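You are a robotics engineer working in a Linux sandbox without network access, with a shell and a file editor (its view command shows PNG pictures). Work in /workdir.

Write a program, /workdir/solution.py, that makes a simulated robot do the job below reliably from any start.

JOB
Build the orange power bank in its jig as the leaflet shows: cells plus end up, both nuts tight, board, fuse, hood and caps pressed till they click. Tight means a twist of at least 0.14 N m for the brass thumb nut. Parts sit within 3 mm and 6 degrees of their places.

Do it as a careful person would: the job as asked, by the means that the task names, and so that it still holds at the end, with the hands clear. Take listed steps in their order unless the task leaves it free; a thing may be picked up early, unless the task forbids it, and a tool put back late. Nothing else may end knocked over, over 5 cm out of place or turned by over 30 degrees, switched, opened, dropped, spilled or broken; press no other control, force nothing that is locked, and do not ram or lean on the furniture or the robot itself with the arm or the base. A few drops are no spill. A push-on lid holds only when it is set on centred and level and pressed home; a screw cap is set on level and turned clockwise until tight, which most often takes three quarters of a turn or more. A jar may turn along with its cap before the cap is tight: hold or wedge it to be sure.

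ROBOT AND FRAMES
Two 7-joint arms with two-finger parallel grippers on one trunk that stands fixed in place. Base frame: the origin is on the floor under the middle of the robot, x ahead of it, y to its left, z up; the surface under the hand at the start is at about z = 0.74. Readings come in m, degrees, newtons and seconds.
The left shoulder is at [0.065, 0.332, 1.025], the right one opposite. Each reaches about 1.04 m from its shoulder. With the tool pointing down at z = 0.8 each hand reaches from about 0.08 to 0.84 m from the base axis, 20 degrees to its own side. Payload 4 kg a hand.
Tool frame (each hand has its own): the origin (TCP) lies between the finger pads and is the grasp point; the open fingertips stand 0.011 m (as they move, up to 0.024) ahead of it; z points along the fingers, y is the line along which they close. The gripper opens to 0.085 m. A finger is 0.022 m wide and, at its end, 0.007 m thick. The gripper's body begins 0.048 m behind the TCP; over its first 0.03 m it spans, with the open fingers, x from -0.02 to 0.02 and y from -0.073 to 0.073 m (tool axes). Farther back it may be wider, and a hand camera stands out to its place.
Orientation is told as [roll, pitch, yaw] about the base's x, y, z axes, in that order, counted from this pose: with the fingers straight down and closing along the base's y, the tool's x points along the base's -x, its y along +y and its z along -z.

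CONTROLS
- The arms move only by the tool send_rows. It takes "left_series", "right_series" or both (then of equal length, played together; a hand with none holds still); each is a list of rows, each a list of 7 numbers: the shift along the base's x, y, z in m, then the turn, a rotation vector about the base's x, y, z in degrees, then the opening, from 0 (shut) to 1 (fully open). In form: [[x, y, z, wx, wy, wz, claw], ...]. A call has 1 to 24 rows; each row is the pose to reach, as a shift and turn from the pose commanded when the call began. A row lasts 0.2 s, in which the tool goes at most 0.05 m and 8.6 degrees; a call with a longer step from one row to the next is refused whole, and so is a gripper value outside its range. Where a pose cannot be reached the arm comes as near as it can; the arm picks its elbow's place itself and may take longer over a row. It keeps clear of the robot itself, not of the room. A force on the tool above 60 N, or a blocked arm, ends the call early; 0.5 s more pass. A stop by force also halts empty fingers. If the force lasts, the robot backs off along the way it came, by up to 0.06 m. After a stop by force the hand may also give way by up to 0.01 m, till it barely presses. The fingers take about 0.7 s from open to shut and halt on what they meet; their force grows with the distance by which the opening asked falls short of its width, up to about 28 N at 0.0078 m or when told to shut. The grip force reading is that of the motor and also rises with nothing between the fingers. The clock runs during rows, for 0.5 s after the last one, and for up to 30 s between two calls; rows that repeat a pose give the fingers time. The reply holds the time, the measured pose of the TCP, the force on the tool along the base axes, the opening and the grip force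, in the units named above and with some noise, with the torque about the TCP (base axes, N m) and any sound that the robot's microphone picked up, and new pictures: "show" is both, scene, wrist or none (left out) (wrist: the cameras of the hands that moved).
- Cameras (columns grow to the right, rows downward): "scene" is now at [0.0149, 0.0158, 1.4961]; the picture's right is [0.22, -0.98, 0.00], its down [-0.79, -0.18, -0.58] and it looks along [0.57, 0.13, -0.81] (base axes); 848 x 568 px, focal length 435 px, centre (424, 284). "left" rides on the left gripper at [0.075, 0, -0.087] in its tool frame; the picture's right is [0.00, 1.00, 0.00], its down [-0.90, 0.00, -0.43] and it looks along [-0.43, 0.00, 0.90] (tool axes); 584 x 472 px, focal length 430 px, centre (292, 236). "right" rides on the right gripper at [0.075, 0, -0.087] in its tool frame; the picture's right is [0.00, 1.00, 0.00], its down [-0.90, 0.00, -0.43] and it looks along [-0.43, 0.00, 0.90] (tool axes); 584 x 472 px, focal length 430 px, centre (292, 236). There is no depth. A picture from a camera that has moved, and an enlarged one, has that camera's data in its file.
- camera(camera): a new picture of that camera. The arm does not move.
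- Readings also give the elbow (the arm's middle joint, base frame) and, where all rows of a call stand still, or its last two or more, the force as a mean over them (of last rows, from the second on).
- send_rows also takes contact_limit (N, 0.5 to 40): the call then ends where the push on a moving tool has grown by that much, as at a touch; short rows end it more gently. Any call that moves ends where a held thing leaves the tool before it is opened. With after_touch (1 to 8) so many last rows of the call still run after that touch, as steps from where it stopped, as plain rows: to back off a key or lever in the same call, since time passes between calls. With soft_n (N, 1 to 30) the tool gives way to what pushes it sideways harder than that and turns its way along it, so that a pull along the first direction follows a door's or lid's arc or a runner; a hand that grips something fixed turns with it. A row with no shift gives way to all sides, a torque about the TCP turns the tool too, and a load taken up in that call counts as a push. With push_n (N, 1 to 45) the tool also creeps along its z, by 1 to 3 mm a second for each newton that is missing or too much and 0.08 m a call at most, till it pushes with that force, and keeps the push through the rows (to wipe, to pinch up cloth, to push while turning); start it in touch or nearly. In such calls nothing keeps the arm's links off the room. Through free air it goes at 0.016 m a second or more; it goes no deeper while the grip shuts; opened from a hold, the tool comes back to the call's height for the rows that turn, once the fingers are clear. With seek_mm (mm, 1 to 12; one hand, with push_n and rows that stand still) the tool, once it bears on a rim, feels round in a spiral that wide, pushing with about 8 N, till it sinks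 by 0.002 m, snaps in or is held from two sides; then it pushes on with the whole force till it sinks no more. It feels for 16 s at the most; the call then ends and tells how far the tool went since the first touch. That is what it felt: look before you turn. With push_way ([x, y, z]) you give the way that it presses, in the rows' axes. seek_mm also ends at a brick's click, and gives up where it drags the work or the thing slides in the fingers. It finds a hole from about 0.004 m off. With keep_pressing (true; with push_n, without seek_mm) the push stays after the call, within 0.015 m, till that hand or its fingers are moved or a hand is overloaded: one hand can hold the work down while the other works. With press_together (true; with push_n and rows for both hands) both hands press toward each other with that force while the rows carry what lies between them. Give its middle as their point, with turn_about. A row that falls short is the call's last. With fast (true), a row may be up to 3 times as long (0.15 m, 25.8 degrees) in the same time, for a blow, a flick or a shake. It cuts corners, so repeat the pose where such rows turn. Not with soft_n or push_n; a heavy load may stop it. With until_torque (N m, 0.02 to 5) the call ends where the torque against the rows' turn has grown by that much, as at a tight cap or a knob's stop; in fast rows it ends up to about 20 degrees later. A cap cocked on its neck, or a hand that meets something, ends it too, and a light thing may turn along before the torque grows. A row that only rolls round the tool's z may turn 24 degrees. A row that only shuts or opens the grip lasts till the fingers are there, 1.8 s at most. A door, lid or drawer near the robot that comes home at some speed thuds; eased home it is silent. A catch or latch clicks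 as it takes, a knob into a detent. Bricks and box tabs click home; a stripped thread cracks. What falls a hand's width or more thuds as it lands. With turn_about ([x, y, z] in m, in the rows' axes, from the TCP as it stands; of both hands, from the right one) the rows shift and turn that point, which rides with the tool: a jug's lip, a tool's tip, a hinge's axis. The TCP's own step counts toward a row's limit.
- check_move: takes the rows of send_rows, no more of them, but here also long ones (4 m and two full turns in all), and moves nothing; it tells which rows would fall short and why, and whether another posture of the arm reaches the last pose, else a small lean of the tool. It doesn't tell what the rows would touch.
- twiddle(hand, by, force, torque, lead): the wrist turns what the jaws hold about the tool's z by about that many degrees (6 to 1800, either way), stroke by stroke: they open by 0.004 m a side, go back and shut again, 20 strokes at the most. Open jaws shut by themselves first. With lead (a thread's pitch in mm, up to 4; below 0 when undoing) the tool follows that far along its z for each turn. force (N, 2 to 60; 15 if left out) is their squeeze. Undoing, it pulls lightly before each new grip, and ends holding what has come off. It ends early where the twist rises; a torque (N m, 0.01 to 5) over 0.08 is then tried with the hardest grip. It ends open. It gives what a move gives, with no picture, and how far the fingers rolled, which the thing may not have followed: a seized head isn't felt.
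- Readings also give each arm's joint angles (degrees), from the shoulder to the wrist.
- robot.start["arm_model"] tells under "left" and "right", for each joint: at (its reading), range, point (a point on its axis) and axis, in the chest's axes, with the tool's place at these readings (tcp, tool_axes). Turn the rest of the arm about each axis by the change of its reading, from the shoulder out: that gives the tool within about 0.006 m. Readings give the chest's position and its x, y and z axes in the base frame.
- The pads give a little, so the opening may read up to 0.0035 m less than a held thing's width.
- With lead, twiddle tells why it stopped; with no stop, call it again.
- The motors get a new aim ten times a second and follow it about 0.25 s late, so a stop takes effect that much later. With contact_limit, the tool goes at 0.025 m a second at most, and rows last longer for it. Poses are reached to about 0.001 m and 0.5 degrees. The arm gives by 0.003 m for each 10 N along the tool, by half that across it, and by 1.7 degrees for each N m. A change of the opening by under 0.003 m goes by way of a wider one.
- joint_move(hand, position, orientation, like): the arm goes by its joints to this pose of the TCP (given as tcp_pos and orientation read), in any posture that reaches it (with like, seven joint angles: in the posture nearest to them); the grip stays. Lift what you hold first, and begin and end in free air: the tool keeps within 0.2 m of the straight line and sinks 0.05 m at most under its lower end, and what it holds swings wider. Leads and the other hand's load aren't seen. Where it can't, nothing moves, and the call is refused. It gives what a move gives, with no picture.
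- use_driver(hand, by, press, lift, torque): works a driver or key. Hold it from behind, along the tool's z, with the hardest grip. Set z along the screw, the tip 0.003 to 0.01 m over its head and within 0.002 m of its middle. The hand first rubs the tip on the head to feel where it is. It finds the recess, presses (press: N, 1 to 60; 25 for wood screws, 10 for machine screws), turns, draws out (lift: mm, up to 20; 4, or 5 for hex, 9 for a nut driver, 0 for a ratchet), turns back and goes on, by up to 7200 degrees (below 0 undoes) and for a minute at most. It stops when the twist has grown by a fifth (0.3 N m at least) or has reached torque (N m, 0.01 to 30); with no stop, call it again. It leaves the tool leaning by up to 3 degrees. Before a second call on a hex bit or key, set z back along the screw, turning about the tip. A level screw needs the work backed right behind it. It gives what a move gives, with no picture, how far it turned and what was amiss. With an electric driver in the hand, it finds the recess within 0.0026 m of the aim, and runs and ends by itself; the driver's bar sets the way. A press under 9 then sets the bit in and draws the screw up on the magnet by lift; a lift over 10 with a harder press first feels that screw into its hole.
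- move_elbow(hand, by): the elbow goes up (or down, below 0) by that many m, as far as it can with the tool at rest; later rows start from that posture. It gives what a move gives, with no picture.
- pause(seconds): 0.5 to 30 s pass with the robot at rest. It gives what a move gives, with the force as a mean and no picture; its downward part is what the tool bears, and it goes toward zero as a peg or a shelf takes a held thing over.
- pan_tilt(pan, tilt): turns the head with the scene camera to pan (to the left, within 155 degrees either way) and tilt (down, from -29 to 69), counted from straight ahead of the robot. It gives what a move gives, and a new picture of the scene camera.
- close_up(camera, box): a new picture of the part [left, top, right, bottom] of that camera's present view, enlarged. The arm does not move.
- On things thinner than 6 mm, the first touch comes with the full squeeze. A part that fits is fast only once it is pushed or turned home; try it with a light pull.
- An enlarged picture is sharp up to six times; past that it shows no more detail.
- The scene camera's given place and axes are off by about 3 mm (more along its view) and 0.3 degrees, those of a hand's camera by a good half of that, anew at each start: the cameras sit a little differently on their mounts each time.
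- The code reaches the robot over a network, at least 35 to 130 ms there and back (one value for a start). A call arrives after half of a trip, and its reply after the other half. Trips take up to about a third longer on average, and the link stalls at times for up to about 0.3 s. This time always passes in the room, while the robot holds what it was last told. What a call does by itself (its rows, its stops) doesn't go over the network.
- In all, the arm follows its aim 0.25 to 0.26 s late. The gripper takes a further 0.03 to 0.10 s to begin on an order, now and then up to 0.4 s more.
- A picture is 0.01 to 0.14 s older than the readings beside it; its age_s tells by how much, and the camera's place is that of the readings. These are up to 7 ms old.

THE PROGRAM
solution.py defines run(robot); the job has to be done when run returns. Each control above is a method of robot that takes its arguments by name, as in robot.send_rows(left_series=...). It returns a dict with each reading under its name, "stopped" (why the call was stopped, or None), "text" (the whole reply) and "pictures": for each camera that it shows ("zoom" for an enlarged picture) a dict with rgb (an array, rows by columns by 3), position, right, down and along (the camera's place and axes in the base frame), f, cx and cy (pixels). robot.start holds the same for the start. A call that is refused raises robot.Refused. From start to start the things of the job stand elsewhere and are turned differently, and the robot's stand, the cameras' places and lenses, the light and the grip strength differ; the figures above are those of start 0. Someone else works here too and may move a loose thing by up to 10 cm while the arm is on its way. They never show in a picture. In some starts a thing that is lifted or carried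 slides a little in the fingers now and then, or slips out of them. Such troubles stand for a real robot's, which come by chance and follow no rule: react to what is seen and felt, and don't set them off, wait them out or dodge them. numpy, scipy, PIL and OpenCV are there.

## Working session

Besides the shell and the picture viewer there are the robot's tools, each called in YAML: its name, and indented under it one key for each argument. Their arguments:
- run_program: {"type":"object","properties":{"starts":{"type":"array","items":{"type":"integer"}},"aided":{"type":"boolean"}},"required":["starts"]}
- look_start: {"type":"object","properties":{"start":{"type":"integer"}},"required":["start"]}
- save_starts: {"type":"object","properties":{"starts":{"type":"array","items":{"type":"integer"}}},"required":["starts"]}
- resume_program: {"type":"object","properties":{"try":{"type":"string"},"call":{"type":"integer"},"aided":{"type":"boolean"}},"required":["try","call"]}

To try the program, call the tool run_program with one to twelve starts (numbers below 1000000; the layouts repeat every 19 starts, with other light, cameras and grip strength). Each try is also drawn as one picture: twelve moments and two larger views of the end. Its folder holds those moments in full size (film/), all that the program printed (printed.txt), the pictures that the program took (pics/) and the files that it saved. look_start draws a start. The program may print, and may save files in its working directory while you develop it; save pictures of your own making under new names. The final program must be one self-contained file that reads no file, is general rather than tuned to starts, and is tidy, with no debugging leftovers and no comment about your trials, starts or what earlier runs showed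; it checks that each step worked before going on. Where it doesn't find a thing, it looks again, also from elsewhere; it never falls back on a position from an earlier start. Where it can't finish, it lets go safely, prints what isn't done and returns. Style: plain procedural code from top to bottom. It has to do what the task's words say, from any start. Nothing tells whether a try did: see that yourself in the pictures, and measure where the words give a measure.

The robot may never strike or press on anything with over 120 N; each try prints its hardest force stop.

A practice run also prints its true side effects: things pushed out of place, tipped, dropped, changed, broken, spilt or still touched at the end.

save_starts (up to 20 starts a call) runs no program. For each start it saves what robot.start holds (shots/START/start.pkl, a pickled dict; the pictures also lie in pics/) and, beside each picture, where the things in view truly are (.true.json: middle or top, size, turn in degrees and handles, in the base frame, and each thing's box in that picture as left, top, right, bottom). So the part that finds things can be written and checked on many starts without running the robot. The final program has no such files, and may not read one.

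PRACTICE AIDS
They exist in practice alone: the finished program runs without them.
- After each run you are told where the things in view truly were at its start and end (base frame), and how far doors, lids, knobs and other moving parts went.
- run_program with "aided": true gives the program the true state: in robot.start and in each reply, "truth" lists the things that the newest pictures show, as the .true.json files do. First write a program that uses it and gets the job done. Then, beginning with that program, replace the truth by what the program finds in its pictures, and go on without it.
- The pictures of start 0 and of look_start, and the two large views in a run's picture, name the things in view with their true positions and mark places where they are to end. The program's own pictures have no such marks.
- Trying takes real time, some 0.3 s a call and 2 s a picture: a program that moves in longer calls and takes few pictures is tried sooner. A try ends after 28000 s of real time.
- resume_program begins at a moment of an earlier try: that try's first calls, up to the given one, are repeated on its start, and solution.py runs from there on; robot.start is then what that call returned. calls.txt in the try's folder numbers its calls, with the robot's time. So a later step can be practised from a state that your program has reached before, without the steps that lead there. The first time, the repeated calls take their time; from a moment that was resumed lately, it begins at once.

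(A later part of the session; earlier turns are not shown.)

run_program:
  starts: [107,108,111,112,113,114,115,116,117,118,119,120]

```text
start 107: the program ran to its end; ended at 1454 s after 1026 calls; force stops 0; side effects: none; picture: runs/054_start107/film.png
truly, at the start (base frame, m): teal cell middle [0.686, 0.39, 0.775], turned -130.0 degrees; teal cell middle [0.686, 0.35, 0.775], turned -93.0 degrees; teal cell middle [0.686, 0.31, 0.775], turned -56.0 degrees; teal cell middle [0.686, 0.27, 0.775], turned -19.0 degrees; teal cell middle [0.536, 0.45, 0.772], turned 51.0 degrees; teal cell middle [0.644, 0.35, 0.775], turned 55.0 degrees; teal cell middle [0.644, 0.31, 0.775], turned 92.0 degrees; teal cell middle [0.644, 0.27, 0.775], turned 129.0 degrees; white cell spacer middle [0.407, -0.021, 0.746], turned -99.0 degrees; red contact plate middle [0.379, 0.194, 0.748], turned 31.0 degrees; brass thumb nut middle [0.652, 0.183, 0.745], turned -53.0 degrees; brass thumb nut middle [0.735, -0.011, 0.745], turned 157.0 degrees; blue control board middle [0.574, 0.35, 0.757], turned -84.0 degrees; yellow fuse middle [0.486, -0.072, 0.743], turned 33.0 degrees; orange hood middle [0.685, 0.102, 0.771], turned -15.0 degrees; blue button cap middle [0.53, -0.126, 0.746], turned -44.0 degrees
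truly, at the end (base frame, m): teal cell middle [0.528, 0.191, 0.78], turned -149.0 degrees; teal cell middle [0.553, 0.167, 0.78], turned -103.0 degrees; teal cell middle [0.553, 0.142, 0.78], turned -83.0 degrees; teal cell middle [0.552, 0.191, 0.78], turned 3.0 degrees; teal cell middle [0.528, 0.118, 0.78], turned 59.0 degrees; teal cell middle [0.529, 0.167, 0.78], turned 70.0 degrees; teal cell middle [0.529, 0.143, 0.78], turned 127.0 degrees; white cell spacer middle [0.541, 0.155, 0.807], turned -90.0 degrees; red contact plate middle [0.54, 0.154, 0.821], turned -90.0 degrees; blue control board middle [0.54, 0.154, 0.831], turned -91.0 degrees; orange hood middle [0.54, 0.155, 0.814], turned -90.0 degrees; blue button cap middle [0.532, 0.155, 0.847], turned -46.0 degrees; black dust cap middle [0.533, 0.179, 0.847], turned -90.0 degrees; black dust cap middle [0.532, 0.131, 0.847], turned -91.0 degrees; red press pad middle [0.54, -0.29, 0.744], turned 0.0 degrees; black cell case middle [0.54, 0.155, 0.783], turned -90.0 degrees
Trouble: the cell slipped out of the left hand.
Trouble: the fingers did not get hold of the plate.
The power bank is built.

start 108: the program ran to its end; ended at 1474 s after 1005 calls; force stops 0; side effects: none; picture: runs/054_start108/film.png
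truly, at the start (base frame, m): teal cell middle [0.686, 0.39, 0.775], turned -130.0 degrees; teal cell middle [0.686, 0.35, 0.775], turned -93.0 degrees; teal cell middle [0.686, 0.31, 0.775], turned -56.0 degrees; teal cell middle [0.686, 0.27, 0.775], turned -19.0 degrees; teal cell middle [0.644, 0.39, 0.775], turned 18.0 degrees; teal cell middle [0.644, 0.35, 0.775], turned 55.0 degrees; teal cell middle [0.644, 0.31, 0.775], turned 92.0 degrees; teal cell middle [0.644, 0.27, 0.775], turned 129.0 degrees; white cell spacer middle [0.505, -0.045, 0.746], turned -76.0 degrees; red contact plate middle [0.388, 0.199, 0.748], turned 77.0 degrees; brass thumb nut middle [0.632, 0.229, 0.745], turned -113.0 degrees; blue control board middle [0.582, 0.389, 0.755], turned -94.0 degrees; yellow fuse middle [0.509, -0.007, 0.751], turned -7.0 degrees; orange hood middle [0.684, 0.095, 0.771], turned -12.0 degrees; blue button cap middle [0.654, 0.189, 0.746], turned 75.0 degrees; black dust cap middle [0.463, 0.091, 0.746], turned -76.0 degrees
truly, at the end (base frame, m): white cell spacer middle [0.54, 0.156, 0.807], turned -90.0 degrees; blue control board middle [0.541, 0.155, 0.831], turned -91.0 degrees; yellow fuse middle [0.552, 0.155, 0.833], turned -90.0 degrees; orange hood middle [0.54, 0.156, 0.814], turned -90.0 degrees; blue button cap middle [0.532, 0.156, 0.847], turned 15.0 degrees; black dust cap middle [0.532, 0.132, 0.847], turned -90.0 degrees; black dust cap middle [0.532, 0.18, 0.847], turned 89.0 degrees; red press pad middle [0.54, -0.29, 0.744], turned 0.0 degrees; black cell case middle [0.54, 0.156, 0.783], turned -90.0 degrees; blue phone body middle [0.54, -0.62, 0.744], turned 0.0 degrees; red press pad middle [0.54, -0.203, 0.744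], turned 0.0 degrees
The power bank is built.

start 111: the program ran to its end; ended at 1591 s after 1082 calls; force stops 0; side effects: none; picture: runs/054_start111/film.png
truly, at the start (base frame, m): teal cell middle [0.736, 0.44, 0.775], turned -130.0 degrees; teal cell middle [0.736, 0.4, 0.775], turned -93.0 degrees; teal cell middle [0.736, 0.36, 0.775], turned -56.0 degrees; teal cell middle [0.736, 0.32, 0.775], turned -19.0 degrees; teal cell middle [0.694, 0.44, 0.775], turned 18.0 degrees; teal cell middle [0.694, 0.4, 0.775], turned 55.0 degrees; teal cell middle [0.694, 0.36, 0.775], turned 92.0 degrees; teal cell middle [0.694, 0.32, 0.775], turned 129.0 degrees; white cell spacer middle [0.429, 0.117, 0.746], turned -95.0 degrees; red contact plate middle [0.512, 0.375, 0.754], turned 138.0 degrees; brass thumb nut middle [0.694, 0.222, 0.745], turned 25.0 degrees; brass thumb nut middle [0.766, 0.147, 0.745], turned -63.0 degrees; blue control board middle [0.622, 0.373, 0.757], turned -90.0 degrees; yellow fuse middle [0.67, 0.279, 0.743], turned -5.0 degrees; orange hood middle [0.704, 0.037, 0.771], turned 103.0 degrees; blue button cap middle [0.487, 0.048, 0.746], turned -165.0 degrees
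truly, at the end (base frame, m): teal cell middle [0.578, 0.217, 0.78], turned -164.0 degrees; teal cell middle [0.578, 0.241, 0.78], turned 2.0 degrees; teal cell middle [0.602, 0.217, 0.78], turned 33.0 degrees; teal cell middle [0.578, 0.168, 0.78], turned 57.0 degrees; teal cell middle [0.602, 0.241, 0.78], turned 155.0 degrees; red contact plate middle [0.59, 0.204, 0.821], turned -90.0 degrees; brass thumb nut middle [0.599, 0.262, 0.82], turned 25.0 degrees; blue control board middle [0.59, 0.204, 0.831], turned -90.0 degrees; yellow fuse middle [0.601, 0.205, 0.833], turned -90.0 degrees; orange hood middle [0.59, 0.205, 0.814], turned -90.0 degrees; blue button cap middle [0.582, 0.205, 0.847], turned -165.0 degrees; black dust cap middle [0.582, 0.229, 0.847], turned -90.0 degrees; black dust cap middle [0.582, 0.181, 0.847], turned -90.0 degrees; black cell case middle [0.59, 0.205, 0.783], turned -90.0 degrees; blue phone body middle [0.59, -0.57, 0.744], turned 0.0 degrees; red press pad middle [0.59, -0.24, 0.744], turned 0.0 degrees
Trouble: the cell slipped out of the left hand.
Trouble: the cell slipped out of the left hand.
The power bank is built.

start 112: the program ran to its end; ended at 1599 s after 1114 calls; force stops 0; side effects: none; picture: runs/054_start112/film.png
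truly, at the start (base frame, m): teal cell middle [0.686, 0.39, 0.775], turned -130.0 degrees; teal cell middle [0.686, 0.35, 0.775], turned -93.0 degrees; teal cell middle [0.686, 0.31, 0.775], turned -56.0 degrees; teal cell middle [0.686, 0.27, 0.775], turned -19.0 degrees; teal cell middle [0.644, 0.39, 0.775], turned 18.0 degrees; teal cell middle [0.644, 0.35, 0.775], turned 55.0 degrees; teal cell middle [0.644, 0.31, 0.775], turned 92.0 degrees; teal cell middle [0.644, 0.27, 0.775], turned 129.0 degrees; white cell spacer middle [0.39, 0.083, 0.746], turned -65.0 degrees; red contact plate middle [0.377, 0.338, 0.748], turned -149.0 degrees; brass thumb nut middle [0.634, 0.106, 0.745], turned -150.0 degrees; brass thumb nut middle [0.691, 0.174, 0.745], turned 112.0 degrees; blue control board middle [0.559, 0.392, 0.755], turned -96.0 degrees; yellow fuse middle [0.493, 0.025, 0.743], turned 166.0 degrees; orange hood middle [0.648, -0.083, 0.771], turned -92.0 degrees; blue button cap middle [0.54, 0.04, 0.746], turned -171.0 degrees
truly, at the end (base frame, m): teal cell middle [0.528, 0.191, 0.78], turned -94.0 degrees; teal cell middle [0.528, 0.143, 0.78], turned 17.0 degrees; teal cell middle [0.528, 0.167, 0.78], turned 80.0 degrees; teal cell middle [0.528, 0.119, 0.78], turned 95.0 degrees; white cell spacer middle [0.54, 0.155, 0.807], turned -90.0 degrees; red contact plate middle [0.54, 0.155, 0.821], turned -90.0 degrees; brass thumb nut middle [0.549, 0.212, 0.82], turned -173.0 degrees; brass thumb nut middle [0.549, 0.099, 0.82], turned 144.0 degrees; blue control board middle [0.559, 0.392, 0.755], turned -96.0 degrees; yellow fuse middle [0.493, 0.025, 0.743], turned 166.0 degrees; orange hood middle [0.648, -0.083, 0.771], turned -92.0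 degrees; blue button cap middle [0.54, 0.04, 0.746], turned -171.0 degrees; black dust cap middle [0.428, -0.047, 0.746], turned -24.0 degrees; black dust cap middle [0.534, -0.009, 0.746], turned 174.0 degrees; red press pad middle [0.54, -0.29, 0.744], turned 0.0 degrees; black cell case middle [0.54, 0.155, 0.783], turned -90.0 degrees
Trouble: the cell slipped out of the left hand.
Trouble: the cell slipped out of the left hand.
Trouble: the nut slipped out of the left hand.
Trouble: the nut is the wrong way up.
Trouble: the nut slipped out of the left hand.
Trouble: the nut does not get tight.
Trouble: the nut does not get tight.
Trouble: the nut does not get tight.
Trouble: the nut does not get tight.
Trouble: the nut does not get tight.
Trouble: the nut does not get tight.
Not done: nut, nut, board, fuse, hood, black cap, black cap, blue cap.

start 113: the program ran to its end; ended at 1511 s after 1028 calls; force stops 0; side effects: none; picture: runs/054_start113/film.png
truly, at the start (base frame, m): teal cell middle [0.686, 0.39, 0.775], turned -130.0 degrees; teal cell middle [0.686, 0.35, 0.775], turned -93.0 degrees; teal cell middle [0.686, 0.31, 0.775], turned -56.0 degrees; teal cell middle [0.686, 0.27, 0.775], turned -19.0 degrees; teal cell middle [0.644, 0.39, 0.775], turned 18.0 degrees; teal cell middle [0.644, 0.35, 0.775], turned 55.0 degrees; teal cell middle [0.644, 0.31, 0.775], turned 92.0 degrees; teal cell middle [0.644, 0.27, 0.775], turned 129.0 degrees; white cell spacer middle [0.441, 0.033, 0.746], turned -71.0 degrees; red contact plate middle [0.33, 0.289, 0.748], turned 113.0 degrees; brass thumb nut middle [0.664, 0.106, 0.745], turned -106.0 degrees; brass thumb nut middle [0.628, 0.215, 0.745], turned 116.0 degrees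; blue control board middle [0.57, 0.365, 0.757], turned -86.0 degrees; yellow fuse middle [0.333, -0.026, 0.743], turned 124.0 degrees; orange hood middle [0.673, -0.051, 0.771], turned 140.0 degrees; blue button cap middle [0.545, -0.128, 0.746], turned 79.0 degrees
truly, at the end (base frame, m): white cell spacer middle [0.54, 0.155, 0.807], turned -90.0 degrees; red contact plate middle [0.54, 0.154, 0.821], turned -90.0 degrees; brass thumb nut middle [0.549, 0.212, 0.82], turned -84.0 degrees; brass thumb nut middle [0.549, 0.098, 0.82], turned 64.0 degrees; blue control board middle [0.54, 0.154, 0.831], turned -90.0 degrees; orange hood middle [0.54, 0.155, 0.814], turned -90.0 degrees; blue button cap middle [0.532, 0.155, 0.847], turned 79.0 degrees; black dust cap middle [0.532, 0.131, 0.847], turned 90.0 degrees; black dust cap middle [0.532, 0.179, 0.847], turned -90.0 degrees; red press pad middle [0.54, -0.29, 0.744], turned 0.0 degrees; black cell case middle [0.54, 0.155, 0.783], turned -90.0 degrees; blue phone body middle [0.54, -0.62, 0.744], turned 0.0 degrees; red press pad middle [0.54, -0.203, 0.744], turned 0.0 degrees
Trouble: the spacer slipped out of the left hand.
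Trouble: the nut slipped out of the left hand.
The power bank is built.

start 114: the program ran to its end; ended at 1432 s after 1005 calls; force stops 0; side effects: none; picture: runs/054_start114/film.png
truly, at the start (base frame, m): teal cell middle [0.686, 0.39, 0.775], turned -130.0 degrees; teal cell middle [0.686, 0.35, 0.775], turned -93.0 degrees; teal cell middle [0.686, 0.31, 0.775], turned -56.0 degrees; teal cell middle [0.686, 0.27, 0.775], turned -19.0 degrees; teal cell middle [0.63, 0.439, 0.772], turned 158.0 degrees; teal cell middle [0.644, 0.35, 0.775], turned 55.0 degrees; teal cell middle [0.644, 0.31, 0.775], turned 92.0 degrees; teal cell middle [0.644, 0.27, 0.775], turned 129.0 degrees; white cell spacer middle [0.451, -0.019, 0.746], turned -84.0 degrees; red contact plate middle [0.399, 0.218, 0.748], turned -175.0 degrees; brass thumb nut middle [0.738, 0.125, 0.745], turned 82.0 degrees; brass thumb nut middle [0.642, -0.118, 0.745], turned -170.0 degrees; blue control board middle [0.564, 0.338, 0.757], turned -79.0 degrees; yellow fuse middle [0.477, -0.097, 0.743], turned -20.0 degrees; orange hood middle [0.682, -0.002, 0.771], turned -86.0 degrees; blue button cap middle [0.654, 0.141, 0.746], turned -62.0 degrees
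truly, at the end (base frame, m): white cell spacer middle [0.541, 0.155, 0.807], turned -90.0 degrees; brass thumb nut middle [0.549, 0.212, 0.82], turned -129.0 degrees; blue control board middle [0.54, 0.154, 0.831], turned -90.0 degrees; yellow fuse middle [0.551, 0.154, 0.833], turned 90.0 degrees; orange hood middle [0.54, 0.155, 0.814], turned -90.0 degrees; blue button cap middle [0.532, 0.155, 0.847], turned 120.0 degrees; black dust cap middle [0.532, 0.131, 0.847], turned -90.0 degrees; black dust cap middle [0.532, 0.179, 0.847], turned -90.0 degrees; red press pad middle [0.54, -0.29, 0.744], turned 0.0 degrees; black cell case middle [0.54, 0.155, 0.783], turned -90.0 degrees; blue phone body middle [0.54, -0.62, 0.744], turned 0.0 degrees; red press pad middle [0.54, -0.203, 0.744], turned 0.0 degrees
The power bank is built.

start 115: the program ran to its end; ended at 1326 s after 928 calls; force stops 0; side effects: none; picture: runs/054_start115/film.png
truly, at the start (base frame, m): teal cell middle [0.736, 0.44, 0.775], turned -130.0 degrees; teal cell middle [0.736, 0.4, 0.775], turned -93.0 degrees; teal cell middle [0.736, 0.36, 0.775], turned -56.0 degrees; teal cell middle [0.736, 0.32, 0.775], turned -19.0 degrees; teal cell middle [0.474, 0.344, 0.772], turned -76.0 degrees; teal cell middle [0.694, 0.4, 0.775], turned 55.0 degrees; teal cell middle [0.694, 0.36, 0.775], turned 92.0 degrees; teal cell middle [0.694, 0.32, 0.775], turned 129.0 degrees; white cell spacer middle [0.509, 0.02, 0.746], turned -91.0 degrees; red contact plate middle [0.47, 0.175, 0.748], turned -35.0 degrees; brass thumb nut middle [0.705, 0.088, 0.745], turned -146.0 degrees; brass thumb nut middle [0.738, 0.25, 0.745], turned -131.0 degrees; blue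 control board middle [0.622, 0.371, 0.757], turned -95.0 degrees; yellow fuse middle [0.569, -0.029, 0.743], turned -104.0 degrees; orange hood middle [0.691, -0.026, 0.771], turned -102.0 degrees; blue button cap middle [0.663, 0.099, 0.746], turned -171.0 degrees
truly, at the end (base frame, m): white cell spacer middle [0.59, 0.205, 0.807], turned -90.0 degrees; brass thumb nut middle [0.599, 0.148, 0.82], turned -178.0 degrees; blue control board middle [0.591, 0.204, 0.831], turned -90.0 degrees; yellow fuse middle [0.602, 0.204, 0.833], turned -90.0 degrees; orange hood middle [0.59, 0.205, 0.814], turned -90.0 degrees; blue button cap middle [0.582, 0.205, 0.847], turned -81.0 degrees; black dust cap middle [0.582, 0.181, 0.847], turned -89.0 degrees; black dust cap middle [0.582, 0.229, 0.847], turned 90.0 degrees; black cell case middle [0.59, 0.205, 0.783], turned -90.0 degrees; blue phone body middle [0.59, -0.57, 0.744], turned 0.0 degrees; red press pad middle [0.59, -0.24, 0.744], turned 0.0 degrees
The power bank is built.

start 116: the program ran to its end; ended at 2306 s after 1565 calls; force stops 0; side effects: none; picture: runs/054_start116/film.png
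truly, at the start (base frame, m): teal cell middle [0.736, 0.44, 0.775], turned -130.0 degrees; teal cell middle [0.736, 0.4, 0.775], turned -93.0 degrees; teal cell middle [0.736, 0.36, 0.775], turned -56.0 degrees; teal cell middle [0.736, 0.32, 0.775], turned -19.0 degrees; teal cell middle [0.694, 0.44, 0.775], turned 18.0 degrees; teal cell middle [0.694, 0.4, 0.775], turned 55.0 degrees; teal cell middle [0.694, 0.36, 0.775], turned 92.0 degrees; teal cell middle [0.694, 0.32, 0.775], turned 129.0 degrees; white cell spacer middle [0.516, -0.027, 0.746], turned -86.0 degrees; red contact plate middle [0.46, 0.144, 0.748], turned 66.0 degrees; brass thumb nut middle [0.728, 0.212, 0.745], turned -127.0 degrees; brass thumb nut middle [0.653, 0.266, 0.745], turned -68.0 degrees; blue control board middle [0.493, 0.317, 0.748], turned -97.0 degrees; yellow fuse middle [0.507, -0.137, 0.743], turned 49.0 degrees; orange hood middle [0.725, 0.05, 0.771], turned 94.0 degrees; blue button cap middle [0.689, 0.161, 0.746], turned 140.0 degrees
truly, at the end (base frame, m): blue control board middle [0.591, 0.205, 0.831], turned -90.0 degrees; orange hood middle [0.59, 0.205, 0.814], turned -90.0 degrees; blue button cap middle [0.582, 0.205, 0.847], turned 178.0 degrees; black dust cap middle [0.582, 0.229, 0.847], turned -90.0 degrees; black dust cap middle [0.582, 0.181, 0.847], turned -90.0 degrees; black cell case middle [0.59, 0.205, 0.783], turned -90.0 degrees; blue phone body middle [0.59, -0.57, 0.744], turned 0.0 degrees; red press pad middle [0.59, -0.24, 0.744], turned 0.0 degrees
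Trouble: the hood slipped out of the left hand.
Trouble: the hood does not go onto its place.
Trouble: the hood slipped out of the right hand.
Trouble: the left arm finds no way.
Trouble: the black cap slipped out of the left hand.
Trouble: the right arm finds no way.
Trouble: the fingers did not get hold of the black cap.
The power bank is built.

start 117: the program ran to its end; ended at 1553 s after 1039 calls; force stops 0; side effects: none; picture: runs/054_start117/film.png
truly, at the start (base frame, m): teal cell middle [0.686, 0.39, 0.775], turned -130.0 degrees; teal cell middle [0.686, 0.35, 0.775], turned -93.0 degrees; teal cell middle [0.686, 0.31, 0.775], turned -56.0 degrees; teal cell middle [0.686, 0.27, 0.775], turned -19.0 degrees; teal cell middle [0.644, 0.39, 0.775], turned 18.0 degrees; teal cell middle [0.644, 0.35, 0.775], turned 55.0 degrees; teal cell middle [0.644, 0.31, 0.775], turned 92.0 degrees; teal cell middle [0.644, 0.27, 0.775], turned 129.0 degrees; white cell spacer middle [0.427, -0.062, 0.746], turned -92.0 degrees; red contact plate middle [0.358, 0.198, 0.748], turned 41.0 degrees; brass thumb nut middle [0.654, 0.166, 0.745], turned 124.0 degrees; brass thumb nut middle [0.502, -0.06, 0.745], turned 178.0 degrees; blue control board middle [0.578, 0.344, 0.757], turned -95.0 degrees; yellow fuse middle [0.667, -0.103, 0.743], turned 174.0 degrees; orange hood middle [0.671, -0.027, 0.771], turned 165.0 degrees; blue button cap middle [0.623, 0.071, 0.746], turned 136.0 degrees
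truly, at the end (base frame, m): red contact plate middle [0.54, 0.154, 0.821], turned -90.0 degrees; blue control board middle [0.54, 0.154, 0.831], turned -90.0 degrees; orange hood middle [0.54, 0.155, 0.814], turned -90.0 degrees; blue button cap middle [0.532, 0.155, 0.847], turned 119.0 degrees; black dust cap middle [0.532, 0.179, 0.847], turned 90.0 degrees; black dust cap middle [0.532, 0.131, 0.847], turned -90.0 degrees; red press pad middle [0.54, -0.29, 0.744], turned 0.0 degrees; black cell case middle [0.54, 0.155, 0.783], turned -90.0 degrees; blue phone body middle [0.54, -0.62, 0.744], turned 0.0 degrees; red press pad middle [0.54, -0.203, 0.744], turned 0.0 degrees
Trouble: the fingers did not get hold of the black cap.
The power bank is built.

start 118: the program ran to its end; ended at 1509 s after 1052 calls; force stops 0; side effects: none; picture: runs/054_start118/film.png
truly, at the start (base frame, m): teal cell middle [0.686, 0.39, 0.775], turned -130.0 degrees; teal cell middle [0.686, 0.35, 0.775], turned -93.0 degrees; teal cell middle [0.686, 0.31, 0.775], turned -56.0 degrees; teal cell middle [0.686, 0.27, 0.775], turned -19.0 degrees; teal cell middle [0.644, 0.39, 0.775], turned 18.0 degrees; teal cell middle [0.644, 0.35, 0.775], turned 55.0 degrees; teal cell middle [0.644, 0.31, 0.775], turned 92.0 degrees; teal cell middle [0.644, 0.27, 0.775], turned 129.0 degrees; white cell spacer middle [0.463, -0.026, 0.746], turned -57.0 degrees; red contact plate middle [0.387, 0.164, 0.748], turned 120.0 degrees; brass thumb nut middle [0.663, 0.108, 0.745], turned 15.0 degrees; brass thumb nut middle [0.556, -0.016, 0.745], turned -80.0 degrees; blue control board middle [0.564, 0.344, 0.757], turned -91.0 degrees; yellow fuse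 middle [0.481, -0.135, 0.743], turned -167.0 degrees; orange hood middle [0.683, -0.039, 0.771], turned 77.0 degrees; black dust cap middle [0.675, 0.151, 0.746], turned 148.0 degrees
truly, at the end (base frame, m): white cell spacer middle [0.54, 0.154, 0.807], turned -90.0 degrees; blue control board middle [0.54, 0.154, 0.831], turned -90.0 degrees; yellow fuse middle [0.551, 0.154, 0.833], turned -90.0 degrees; orange hood middle [0.54, 0.155, 0.814], turned -90.0 degrees; blue button cap middle [0.532, 0.155, 0.847], turned -46.0 degrees; black dust cap middle [0.532, 0.131, 0.847], turned 90.0 degrees; black dust cap middle [0.532, 0.179, 0.847], turned 90.0 degrees; red press pad middle [0.54, -0.29, 0.744], turned 0.0 degrees; black cell case middle [0.54, 0.155, 0.783], turned -90.0 degrees; blue phone body middle [0.54, -0.62, 0.744], turned 0.0 degrees; red press pad middle [0.54, -0.203, 0.744], turned 0.0 degrees
Trouble: the left arm finds no way.
The power bank is built.

start 119: the program ran to its end; ended at 1487 s after 991 calls; force stops 0; side effects: none; picture: runs/054_start119/film.png
truly, at the start (base frame, m): teal cell middle [0.736, 0.39, 0.775], turned -130.0 degrees; teal cell middle [0.736, 0.35, 0.775], turned -93.0 degrees; teal cell middle [0.736, 0.31, 0.775], turned -56.0 degrees; teal cell middle [0.736, 0.27, 0.775], turned -19.0 degrees; teal cell middle [0.694, 0.39, 0.775], turned 18.0 degrees; teal cell middle [0.694, 0.35, 0.775], turned 55.0 degrees; teal cell middle [0.694, 0.31, 0.775], turned 92.0 degrees; teal cell middle [0.694, 0.27, 0.775], turned 129.0 degrees; white cell spacer middle [0.457, 0.045, 0.746], turned -55.0 degrees; red contact plate middle [0.432, 0.308, 0.748], turned -75.0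 degrees; brass thumb nut middle [0.585, 0.01, 0.745], turned 64.0 degrees; brass thumb nut middle [0.728, 0.155, 0.745], turned -56.0 degrees; blue control board middle [0.627, 0.309, 0.756], turned -83.0 degrees; yellow fuse middle [0.541, -0.148, 0.743], turned 51.0 degrees; orange hood middle [0.686, -0.021, 0.771], turned -90.0 degrees; blue button cap middle [0.683, 0.107, 0.746], turned -39.0 degrees
truly, at the end (base frame, m): blue control board middle [0.591, 0.154, 0.831], turned -91.0 degrees; yellow fuse middle [0.602, 0.154, 0.833], turned 90.0 degrees; orange hood middle [0.59, 0.155, 0.814], turned -90.0 degrees; blue button cap middle [0.582, 0.155, 0.847], turned 42.0 degrees; black dust cap middle [0.582, 0.179, 0.847], turned -90.0 degrees; black dust cap middle [0.582, 0.131, 0.847], turned -89.0 degrees; red press pad middle [0.59, -0.29, 0.744], turned 0.0 degrees; black cell case middle [0.59, 0.155, 0.783], turned -90.0 degrees; blue phone body middle [0.59, -0.62, 0.744], turned 0.0 degrees
The power bank is built.

start 120: the program ran to its end; ended at 1391 s after 938 calls; force stops 0; side effects: none; picture: runs/054_start120/film.png
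truly, at the start (base frame, m): teal cell middle [0.686, 0.39, 0.775], turned -130.0 degrees; teal cell middle [0.686, 0.35, 0.775], turned -93.0 degrees; teal cell middle [0.686, 0.31, 0.775], turned -56.0 degrees; teal cell middle [0.686, 0.27, 0.775], turned -19.0 degrees; teal cell middle [0.644, 0.39, 0.775], turned 18.0 degrees; teal cell middle [0.644, 0.35, 0.775], turned 55.0 degrees; teal cell middle [0.644, 0.31, 0.775], turned 92.0 degrees; teal cell middle [0.644, 0.27, 0.775], turned 129.0 degrees; white cell spacer middle [0.406, -0.021, 0.746], turned -109.0 degrees; red contact plate middle [0.48, 0.397, 0.755], turned 64.0 degrees; brass thumb nut middle [0.636, 0.178, 0.745], turned 15.0 degrees; blue control board middle [0.57, 0.339, 0.757], turned -87.0 degrees; yellow fuse middle [0.491, -0.066, 0.743], turned 70.0 degrees; orange hood middle [0.654, 0.02, 0.771], turned 106.0 degrees; blue button cap middle [0.624, 0.127, 0.746], turned 12.0 degrees; black dust cap middle [0.556, 0.042, 0.746], turned -50.0 degrees
truly, at the end (base frame, m): brass thumb nut middle [0.549, 0.098, 0.82], turned 7.0 degrees; blue control board middle [0.54, 0.154, 0.831], turned -90.0 degrees; yellow fuse middle [0.551, 0.154, 0.833], turned -90.0 degrees; orange hood middle [0.54, 0.155, 0.814], turned -90.0 degrees; blue button cap middle [0.532, 0.155, 0.847], turned -76.0 degrees; black dust cap middle [0.532, 0.131, 0.847], turned -90.0 degrees; black dust cap middle [0.532, 0.179, 0.847], turned -90.0 degrees; red press pad middle [0.54, -0.29, 0.744], turned 0.0 degrees; black cell case middle [0.54, 0.155, 0.783], turned -90.0 degrees; blue phone body middle [0.54, -0.62, 0.744], turned 0.0 degrees; red press pad middle [0.54, -0.203, 0.744], turned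 0.0 degrees
The power bank is built.
```

```bash
cd /workdir; ls runs/054_start112 runs/054_start112/film; ls runs/054_start112/pics | wc -l; ls runs/054_start112/pics | grep png | tail -50 | tr '\n' ' '; cat runs/054_start112/printed.txt; grep -v "send_rows\|pause" runs/054_start112/calls.txt | tail -120 | awk '{printf "%s:%s:%s ", $1,$2,$4}'
```

```text
runs/054_start112:
calls.txt
film
film.png
pics
printed.txt
solution.py

runs/054_start112/film:
00_0s.png
01_57s.png
02_106s.png
03_174s.png
04_268s.png
05_371s.png
06_571s.png
07_748s.png
08_922s.png
09_1136s.png
10_1327s.png
11_1599s.png
234
412_zoom.png 419_zoom.png 422_zoom.png 434_zoom.png 447_zoom.png 450_zoom.png 455_zoom.png 460_zoom.png 475_zoom.png 485_zoom.png 488_zoom.png 493_zoom.png 499_zoom.png 510_zoom.png 521_zoom.png 526_zoom.png 531_zoom.png 535_zoom.png 554_zoom.png 559_zoom.png 561_zoom.png 567_zoom.png 578_zoom.png 582_zoom.png 587_zoom.png 592_zoom.png 604_left.png 607_left.png 611_left.png 616_zoom.png 621_zoom.png 626_zoom.png 639_zoom.png 750_zoom.png 755_zoom.png 761_zoom.png 766_zoom.png 782_zoom.png 801_zoom.png 806_zoom.png 812_zoom.png 830_zoom.png 832_zoom.png 849_left.png 853_left.png 857_left.png 860_zoom.png 865_zoom.png 870_zoom.png 884_zoom.png Trouble: the cell slipped out of the left hand.
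Trouble: the cell slipped out of the left hand.
Trouble: the nut slipped out of the left hand.
Trouble: the nut is the wrong way up.
Trouble: the nut slipped out of the left hand.
Trouble: the nut does not get tight.
Trouble: the nut does not get tight.
Trouble: the nut does not get tight.
Trouble: the nut does not get tight.
Trouble: the nut does not get tight.
Trouble: the nut does not get tight.
Not done: nut, nut, board, fuse, hood, black cap, black cap, blue cap.
272:389.5:close_up 286:405.1:close_up 297:416.7:close_up 301:420.7:close_up 302:423.4:joint_move 305:425.3:close_up 307:430.2:joint_move 310:432.1:close_up 319:445.1:joint_move 322:447.3:close_up 330:456.2:close_up 331:458.6:joint_move 334:460.6:close_up 336:464.4:joint_move 339:467.0:close_up 341:471.0:joint_move 344:472.9:close_up 356:487.1:close_up 367:498.7:close_up 368:500.7:joint_move 372:503.5:close_up 374:513.4:joint_move 378:516.2:close_up 381:520.0:close_up 393:534.5:close_up 405:547.6:close_up 408:550.5:close_up 410:555.8:joint_move 413:557.7:close_up 415:562.0:joint_move 418:563.9:close_up 429:578.4:joint_move 432:580.5:close_up 442:592.0:close_up 445:594.6:close_up 447:598.1:joint_move 450:600.8:close_up 452:606.3:joint_move 455:608.4:close_up 466:622.7:close_up 476:634.1:close_up 478:637.2:joint_move 481:639.2:close_up 483:643.0:joint_move 486:644.9:close_up 490:649.2:close_up 505:669.4:joint_move 508:671.4:close_up 510:683.1:joint_move 511:689.9:joint_move 513:691.0:close_up 515:692.2:close_up 516:699.4:joint_move 517:709.9:joint_move 520:712.0:close_up 531:722.4:close_up 535:726.0:close_up 537:730.4:joint_move 540:732.5:close_up 542:737.2:joint_move 545:739.3:close_up 556:753.1:camera 557:757.1:joint_move 559:758.3:camera 560:763.5:joint_move 563:765.4:camera 565:769.1:joint_move 568:771.2:close_up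 570:775.5:joint_move 573:777.8:close_up 575:782.1:joint_move 578:784.2:close_up 590:797.9:close_up 600:811.1:joint_move 696:967.2:joint_move 698:968.3:close_up 702:971.9:close_up 704:976.3:joint_move 708:979.2:close_up 710:990.1:joint_move 713:992.2:close_up 729:1008.8:close_up 744:1026.9:joint_move 747:1029.0:close_up 749:1032.8:joint_move 752:1034.8:close_up 754:1042.5:joint_move 755:1046.2:joint_move 758:1048.2:close_up 770:1070.5:joint_move 772:1077.7:joint_move 775:1080.1:close_up 777:1081.2:close_up 790:1098.2:joint_move 791:1102.7:joint_move 794:1106.3:camera 795:1109.5:joint_move 798:1111.4:camera 799:1116.0:joint_move 802:1117.8:camera 805:1120.8:close_up 807:1126.0:joint_move 810:1128.0:close_up 812:1132.2:joint_move 815:1134.3:close_up 825:1147.6:joint_move 828:1149.7:close_up 836:1160.3:joint_move 963:1367.3:twiddle 967:1372.2:joint_move 993:1412.2:twiddle 997:1417.4:joint_move 1025:1459.1:twiddle 1029:1464.2:joint_move 1055:1504.1:twiddle 1059:1509.2:joint_move 1081:1546.3:twiddle 1085:1551.5:joint_move 1110:1590.5:twiddle 1114:1598.5:joint_move 
```

View /workdir/runs/054_start112/film.png

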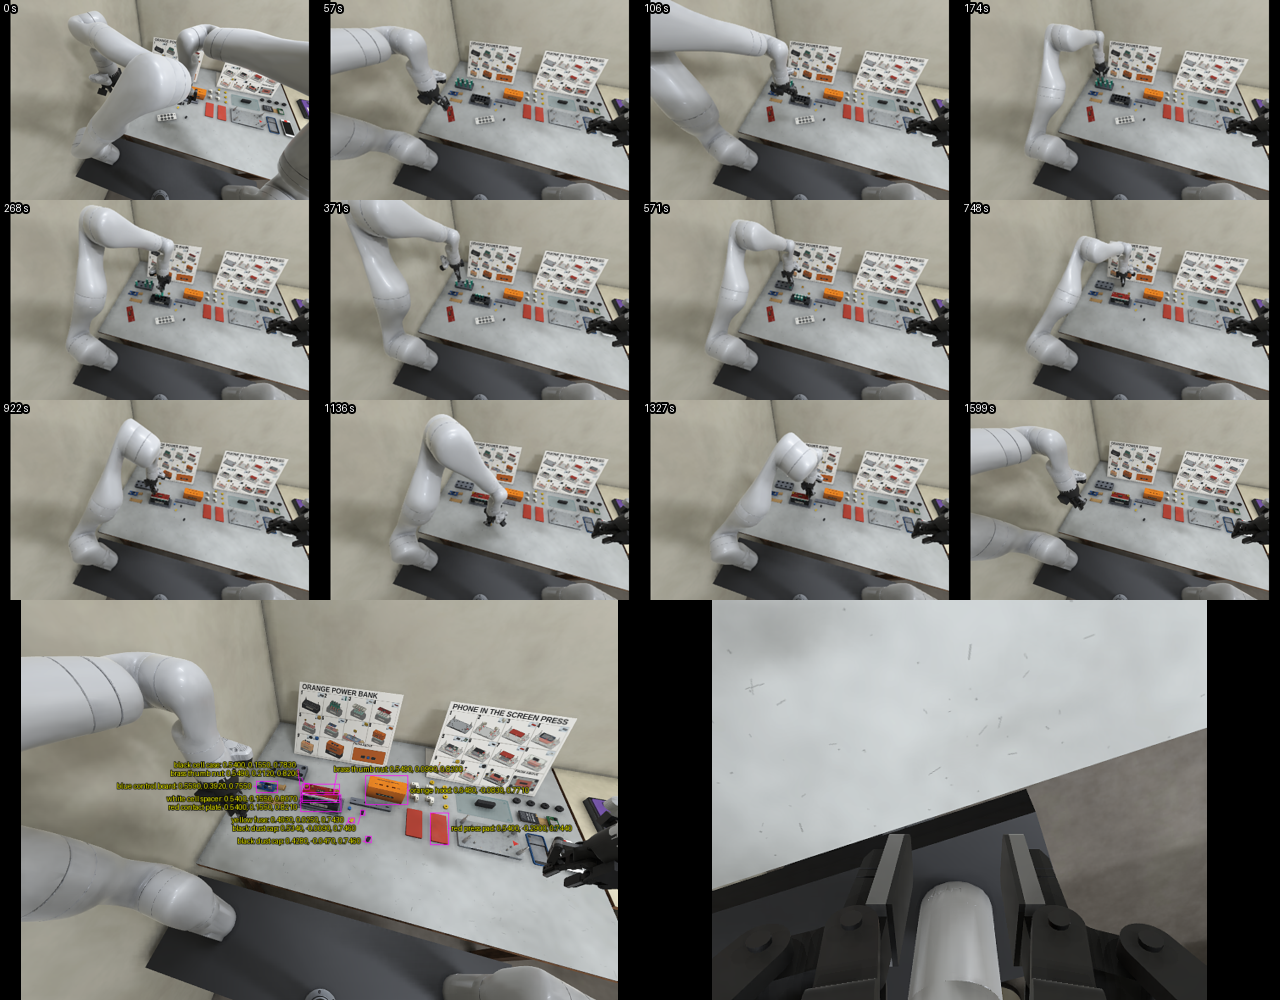

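```bash
cd /workdir; sed -n '586,601p;727,745p;775,792p;824,842p' runs/054_start112/calls.txt | tr '\n' ';'; cat src/z_dev.py | head -120
```

```text
586 793.9 s send_rows;587 796.0 s send_rows;588 796.8 s send_rows;589 797.9 s pause;590 797.9 s close_up;591 799.0 s send_rows;592 799.7 s send_rows;593 800.5 s send_rows;594 801.3 s send_rows;595 802.0 s send_rows;596 803.8 s send_rows;597 804.7 s send_rows;598 805.5 s send_rows;599 806.7 s send_rows;600 811.1 s joint_move;601 812.9 s send_rows;727 1007.7 s send_rows;728 1008.8 s pause;729 1008.8 s close_up;730 1009.8 s send_rows;731 1010.6 s send_rows;732 1011.4 s send_rows;733 1012.2 s send_rows;734 1013.0 s send_rows;735 1014.3 s send_rows;736 1015.1 s send_rows;737 1016.7 s send_rows;738 1017.7 s send_rows;739 1021.0 s send_rows;740 1022.0 s send_rows;741 1022.9 s send_rows;742 1023.8 s send_rows;743 1025.0 s send_rows;744 1026.9 s joint_move;745 1027.8 s send_rows;775 1080.1 s close_up;776 1081.2 s pause;777 1081.2 s close_up;778 1082.4 s send_rows;779 1083.2 s send_rows;780 1084.0 s send_rows;781 1084.7 s send_rows;782 1085.5 s send_rows;783 1087.9 s send_rows;784 1088.8 s send_rows;785 1089.8 s send_rows;786 1090.8 s send_rows;787 1091.7 s send_rows;788 1092.7 s send_rows;789 1093.7 s send_rows;790 1098.2 s joint_move;791 1102.7 s joint_move;792 1105.2 s send_rows;824 1145.5 s send_rows;825 1147.6 s joint_move;826 1148.6 s send_rows;827 1149.7 s pause;828 1149.7 s close_up;829 1150.7 s send_rows;830 1151.5 s send_rows;831 1152.3 s send_rows;832 1153.7 s send_rows;833 1154.7 s send_rows;834 1155.5 s send_rows;835 1156.6 s send_rows;836 1160.3 s joint_move;837 1162.0 s send_rows;838 1162.8 s send_rows;839 1163.6 s send_rows;840 1164.3 s send_rows;841 1166.1 s send_rows;842 1166.8 s send_rows;

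# ================================================================ development helpers
import os, pickle, time, sys
cv2.setNumThreads(1)
np.set_printoptions(precision=1, suppress=True, linewidth=200)
DEV = dict(n=0, calls=0, log=None)
RESUME = None
STOP_AFTER = None
MAX_TIME = 2600
MAX_TROUBLES = 9


class Enough(Exception):
    pass


class Counting:
    def __init__(self, robot): self._r = robot
    def __getattr__(self, name):
        a = getattr(self._r, name)
        if name in ("start", "Refused"): return a
        def call(**kw):
            r = a(**kw); DEV["calls"] += 1; return r
        return call


def dev_start(robot):
    DEV.update(t0=time.time(), log=open("log.txt", "w"))
    os.makedirs("v", exist_ok=True)
    g = globals(); p = print
    def both(*a):
        p(f"[{S['reply']['time_s']:.0f}s]", *a); dev_print("!!", *a); DEV["troubles"] = DEV.get("troubles", 0) + 1
    g["print"] = both
    return Counting(robot)


def dev_print(*a):
    DEV["log"].write(f"{S['reply']['time_s']:.0f} #{DEV['calls']} " + " ".join(str(x) for x in a) + "\n"); DEV["log"].flush()


def dev_note(reply):
    extra = [l for l in reply["text"].split("\n") if not l.startswith(("time_s", "left_", "right_", "chest", "head pan")) and "joints allow" not in l and "changed by as much" not in l and "torque grew" not in l]
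    extra = [l for l in extra if not l.startswith(("stops so far", "hardest press")) and l.strip()]
    if extra: dev_print("  >", " | ".join(extra)[:300])
    if "bench" in S and S["mount"]:
        room = wall_gap(1000 * np.array(reply["left_elbow"]))
        if room < DEV.get("elbow", 130) - 5: DEV["elbow"] = room; dev_print(f"  elbow room {room:.0f}", reply["left_joint angles"])
    if reply["time_s"] > DEV.setdefault("start", reply["time_s"]) + MAX_TIME or DEV.get("troubles", 0) > MAX_TROUBLES:
        raise Enough


def dev_pic(hand, shot, pic):
    pic["jpg"] = cv2.imencode(".png", shot["rgb"])[1]; pic["tool"] = tcp(hand); pic["op"] = opening(hand)


def dev_pack(pics):
    return [{k: v for k, v in p.items() if k not in ("log", "masks", "covered")} for p in pics]


def dev_state():
    st = {k: v for k, v in S.items() if k not in ("robot", "reply", "dbg")}
    st["things"] = [{k: v for k, v in t.items() if k != "pics"} for t in S["things"]]
    st["reply"] = {k: v for k, v in S["reply"].items() if k != "pictures"}
    return st


def dev_show(what, kind, T, pics, text):
    DEV["n"] += 1
    L = on_bench(T)
    dev_print(f"  {what} v{DEV['n']}", kind, text, apply(L, SHAPES[kind]["middle"]), f"yaw {heading(L[:, 0]):.1f} tilt {tilt(L):.1f}")
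    pickle.dump(dict(what=what, items=[(kind, T)], pics=dev_pack(pics), S=dev_state()), open(f"v/{DEV['n']}.pkl", "wb"))


def dev_stock(pics):
    DEV["n"] += 1
    dev_print(f"stock v{DEV['n']}", "; ".join(f"{t['kind']} {apply(inv(S['bench']), middle_of(t)).round().astype(int)} {t['score']:.2f}" for t in loose() if t["kind"] != "cell"), "missing", {k: missing(k) for k in SHAPES if missing(k)})
    pickle.dump(dict(what="stock", items=[(t["kind"], t["T"]) for t in S["things"]], pics=dev_pack(pics), S=dev_state()), open(f"v/{DEV['n']}.pkl", "wb"))
    S["dbg"] = []


def dev_checkpoint(steps):
    dev_print("==== step", len(STEPS) - len(steps), steps[0][0], f"cpu {time.process_time():.0f}")
    pickle.dump((dev_state(), len(steps) - len(STEPS)), open(f"v/cp{DEV['calls']}.pkl", "wb"))
    if STOP_AFTER is not None and len(STEPS) - len(steps) > STOP_AFTER:
        raise Enough


def dev_resume(steps):
    if RESUME:
        st, n = pickle.load(open(RESUME, "rb")); st.pop("reply"); S.update(st); del steps[:-n if n <= 0 else 18 - n]
        S["robot"].start["pictures"] = {h: S["robot"].camera(camera=h)["pictures"][h] for h in OTHER}
        DEV["calls"] = int(RESUME.split("cp")[-1][:-4]) + 2
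    return bool(RESUME)


def dev_end():
    dev_print(f"end real {time.time() - DEV['t0']:.0f} cpu {time.process_time():.0f}")


real_run = run


def run(robot):
    if DRILL:
        STEPS[:] = [(k, dict(STEPS)[k]) for k in DRILL]; globals()["fit_part"] = drill_part
    try:
        real_run(robot)
    except Enough:
        print("Cut short."); dev_end()


DROPS = None


def dev_drop(kind, seat):
    """Scripted drop while carrying, to practise the recovery."""
    rng = DEV.setdefault("rng", np.random.default_rng(int(abs(S["bench"][0, 3]) * 1000)))
    key = (kind, tuple(seat[:3, 3].round()))
    if not DROPS or key in DEV.setdefault("dropped", set()): return
```

View /workdir/runs/054_start112/pics/884_zoom.png

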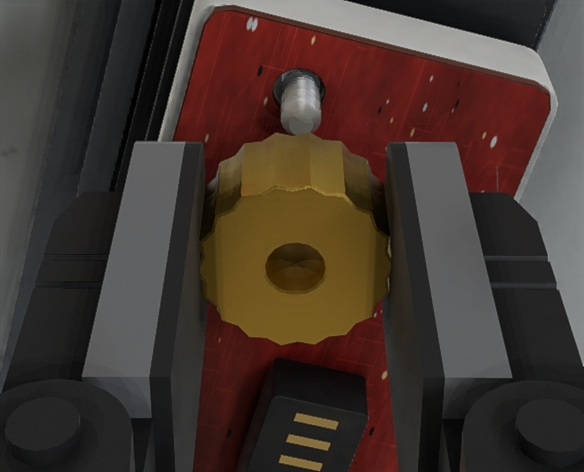

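```bash
cd /workdir; python - <<'E'
from PIL import Image
ims=[Image.open(f'runs/054_start112/pics/{n}_zoom.png') for n in (639,782,884,626,766,870)]
W=Image.new('RGB',(584*3,472*2))
for i,im in enumerate(ims): W.paste(im,(584*(i%3),472*(i//3)))
W.save('/tmp/a.png')
E
cat > solution.py <<'E'
def run(robot):
    r = robot.start
    print(r["time_s"], r["left_tcp_pos"], r["left_orientation"], r["left_force"], r["left_opening"], r["stopped"])
E
```

```text
(no output)
```

View /tmp/a.png

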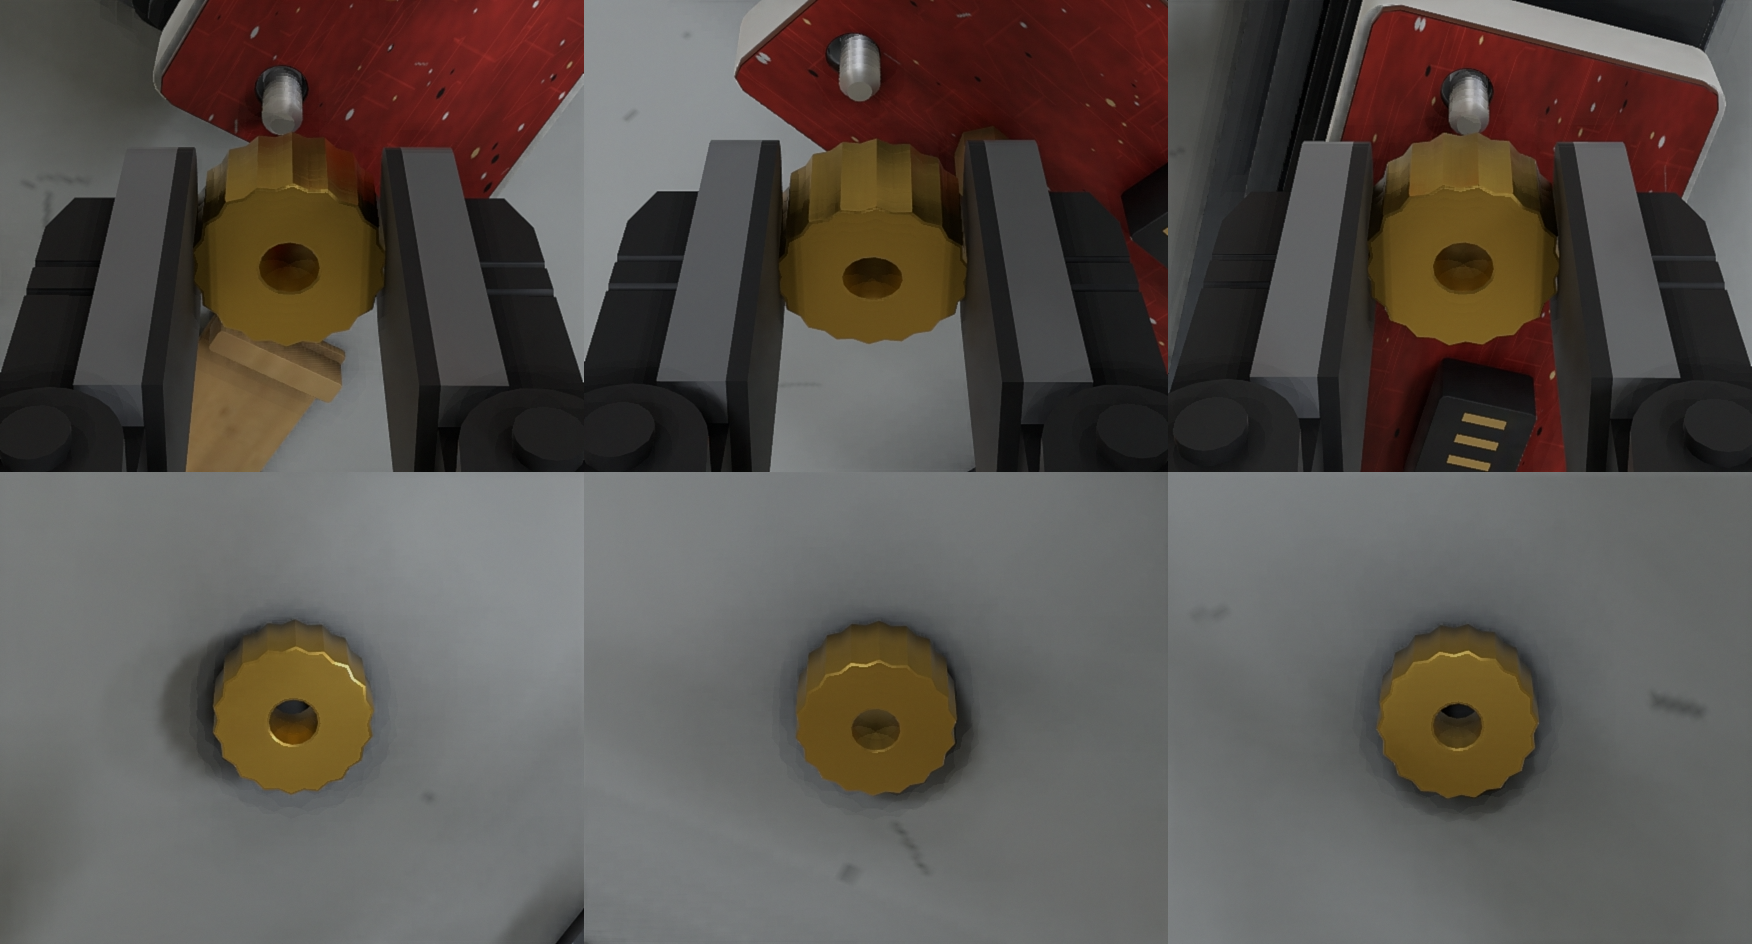

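resume_program:
  try: "054_start112"
  call: 832

```text
start 112: the program ran to its end; ended at 1154 s after 0 calls; force stops 0; side effects: bank nut2 is still touched; picture: runs/055_start112/film.png
truly, at the start (base frame, m): teal cell middle [0.686, 0.39, 0.775], turned -130.0 degrees; teal cell middle [0.686, 0.35, 0.775], turned -93.0 degrees; teal cell middle [0.686, 0.31, 0.775], turned -56.0 degrees; teal cell middle [0.686, 0.27, 0.775], turned -19.0 degrees; teal cell middle [0.644, 0.39, 0.775], turned 18.0 degrees; teal cell middle [0.644, 0.35, 0.775], turned 55.0 degrees; teal cell middle [0.644, 0.31, 0.775], turned 92.0 degrees; teal cell middle [0.644, 0.27, 0.775], turned 129.0 degrees; white cell spacer middle [0.39, 0.083, 0.746], turned -65.0 degrees; red contact plate middle [0.377, 0.338, 0.748], turned -149.0 degrees; brass thumb nut middle [0.634, 0.106, 0.745], turned -150.0 degrees; brass thumb nut middle [0.691, 0.174, 0.745], turned 112.0 degrees; blue control board middle [0.559, 0.392, 0.755], turned -96.0 degrees; yellow fuse middle [0.493, 0.025, 0.743], turned 166.0 degrees; orange hood middle [0.648, -0.083, 0.771], turned -92.0 degrees; blue button cap middle [0.54, 0.04, 0.746], turned -171.0 degrees
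truly, at the end (base frame, m): teal cell middle [0.552, 0.166, 0.78], turned -171.0 degrees; teal cell middle [0.552, 0.191, 0.78], turned -71.0 degrees; teal cell middle [0.528, 0.19, 0.78], turned -94.0 degrees; teal cell middle [0.552, 0.118, 0.78], turned -39.0 degrees; teal cell middle [0.528, 0.142, 0.78], turned 17.0 degrees; teal cell middle [0.552, 0.142, 0.78], turned 38.0 degrees; teal cell middle [0.528, 0.166, 0.78], turned 80.0 degrees; teal cell middle [0.528, 0.118, 0.78], turned 95.0 degrees; white cell spacer middle [0.54, 0.154, 0.807], turned -90.0 degrees; red contact plate middle [0.54, 0.154, 0.821], turned -90.0 degrees; brass thumb nut middle [0.549, 0.212, 0.82], turned -173.0 degrees; brass thumb nut middle [0.549, 0.097, 0.826], turned -33.0 degrees; blue control board middle [0.559, 0.392, 0.755], turned -96.0 degrees; yellow fuse middle [0.493, 0.025, 0.743], turned 166.0 degrees; orange hood middle [0.648, -0.083, 0.771], turned -92.0 degrees; blue button cap middle [0.54, 0.04, 0.746], turned -171.0 degrees
1153.7 [0.5493, 0.0969, 0.8453] [0.1, -0.3, 104.8] [0.4, 0.4, 1.0] 0.02 stopped in row 4 (left hand): the force on the tool changed by as much as was asked; the commanded pose now lies on the row's line, as far along as the tool got
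```

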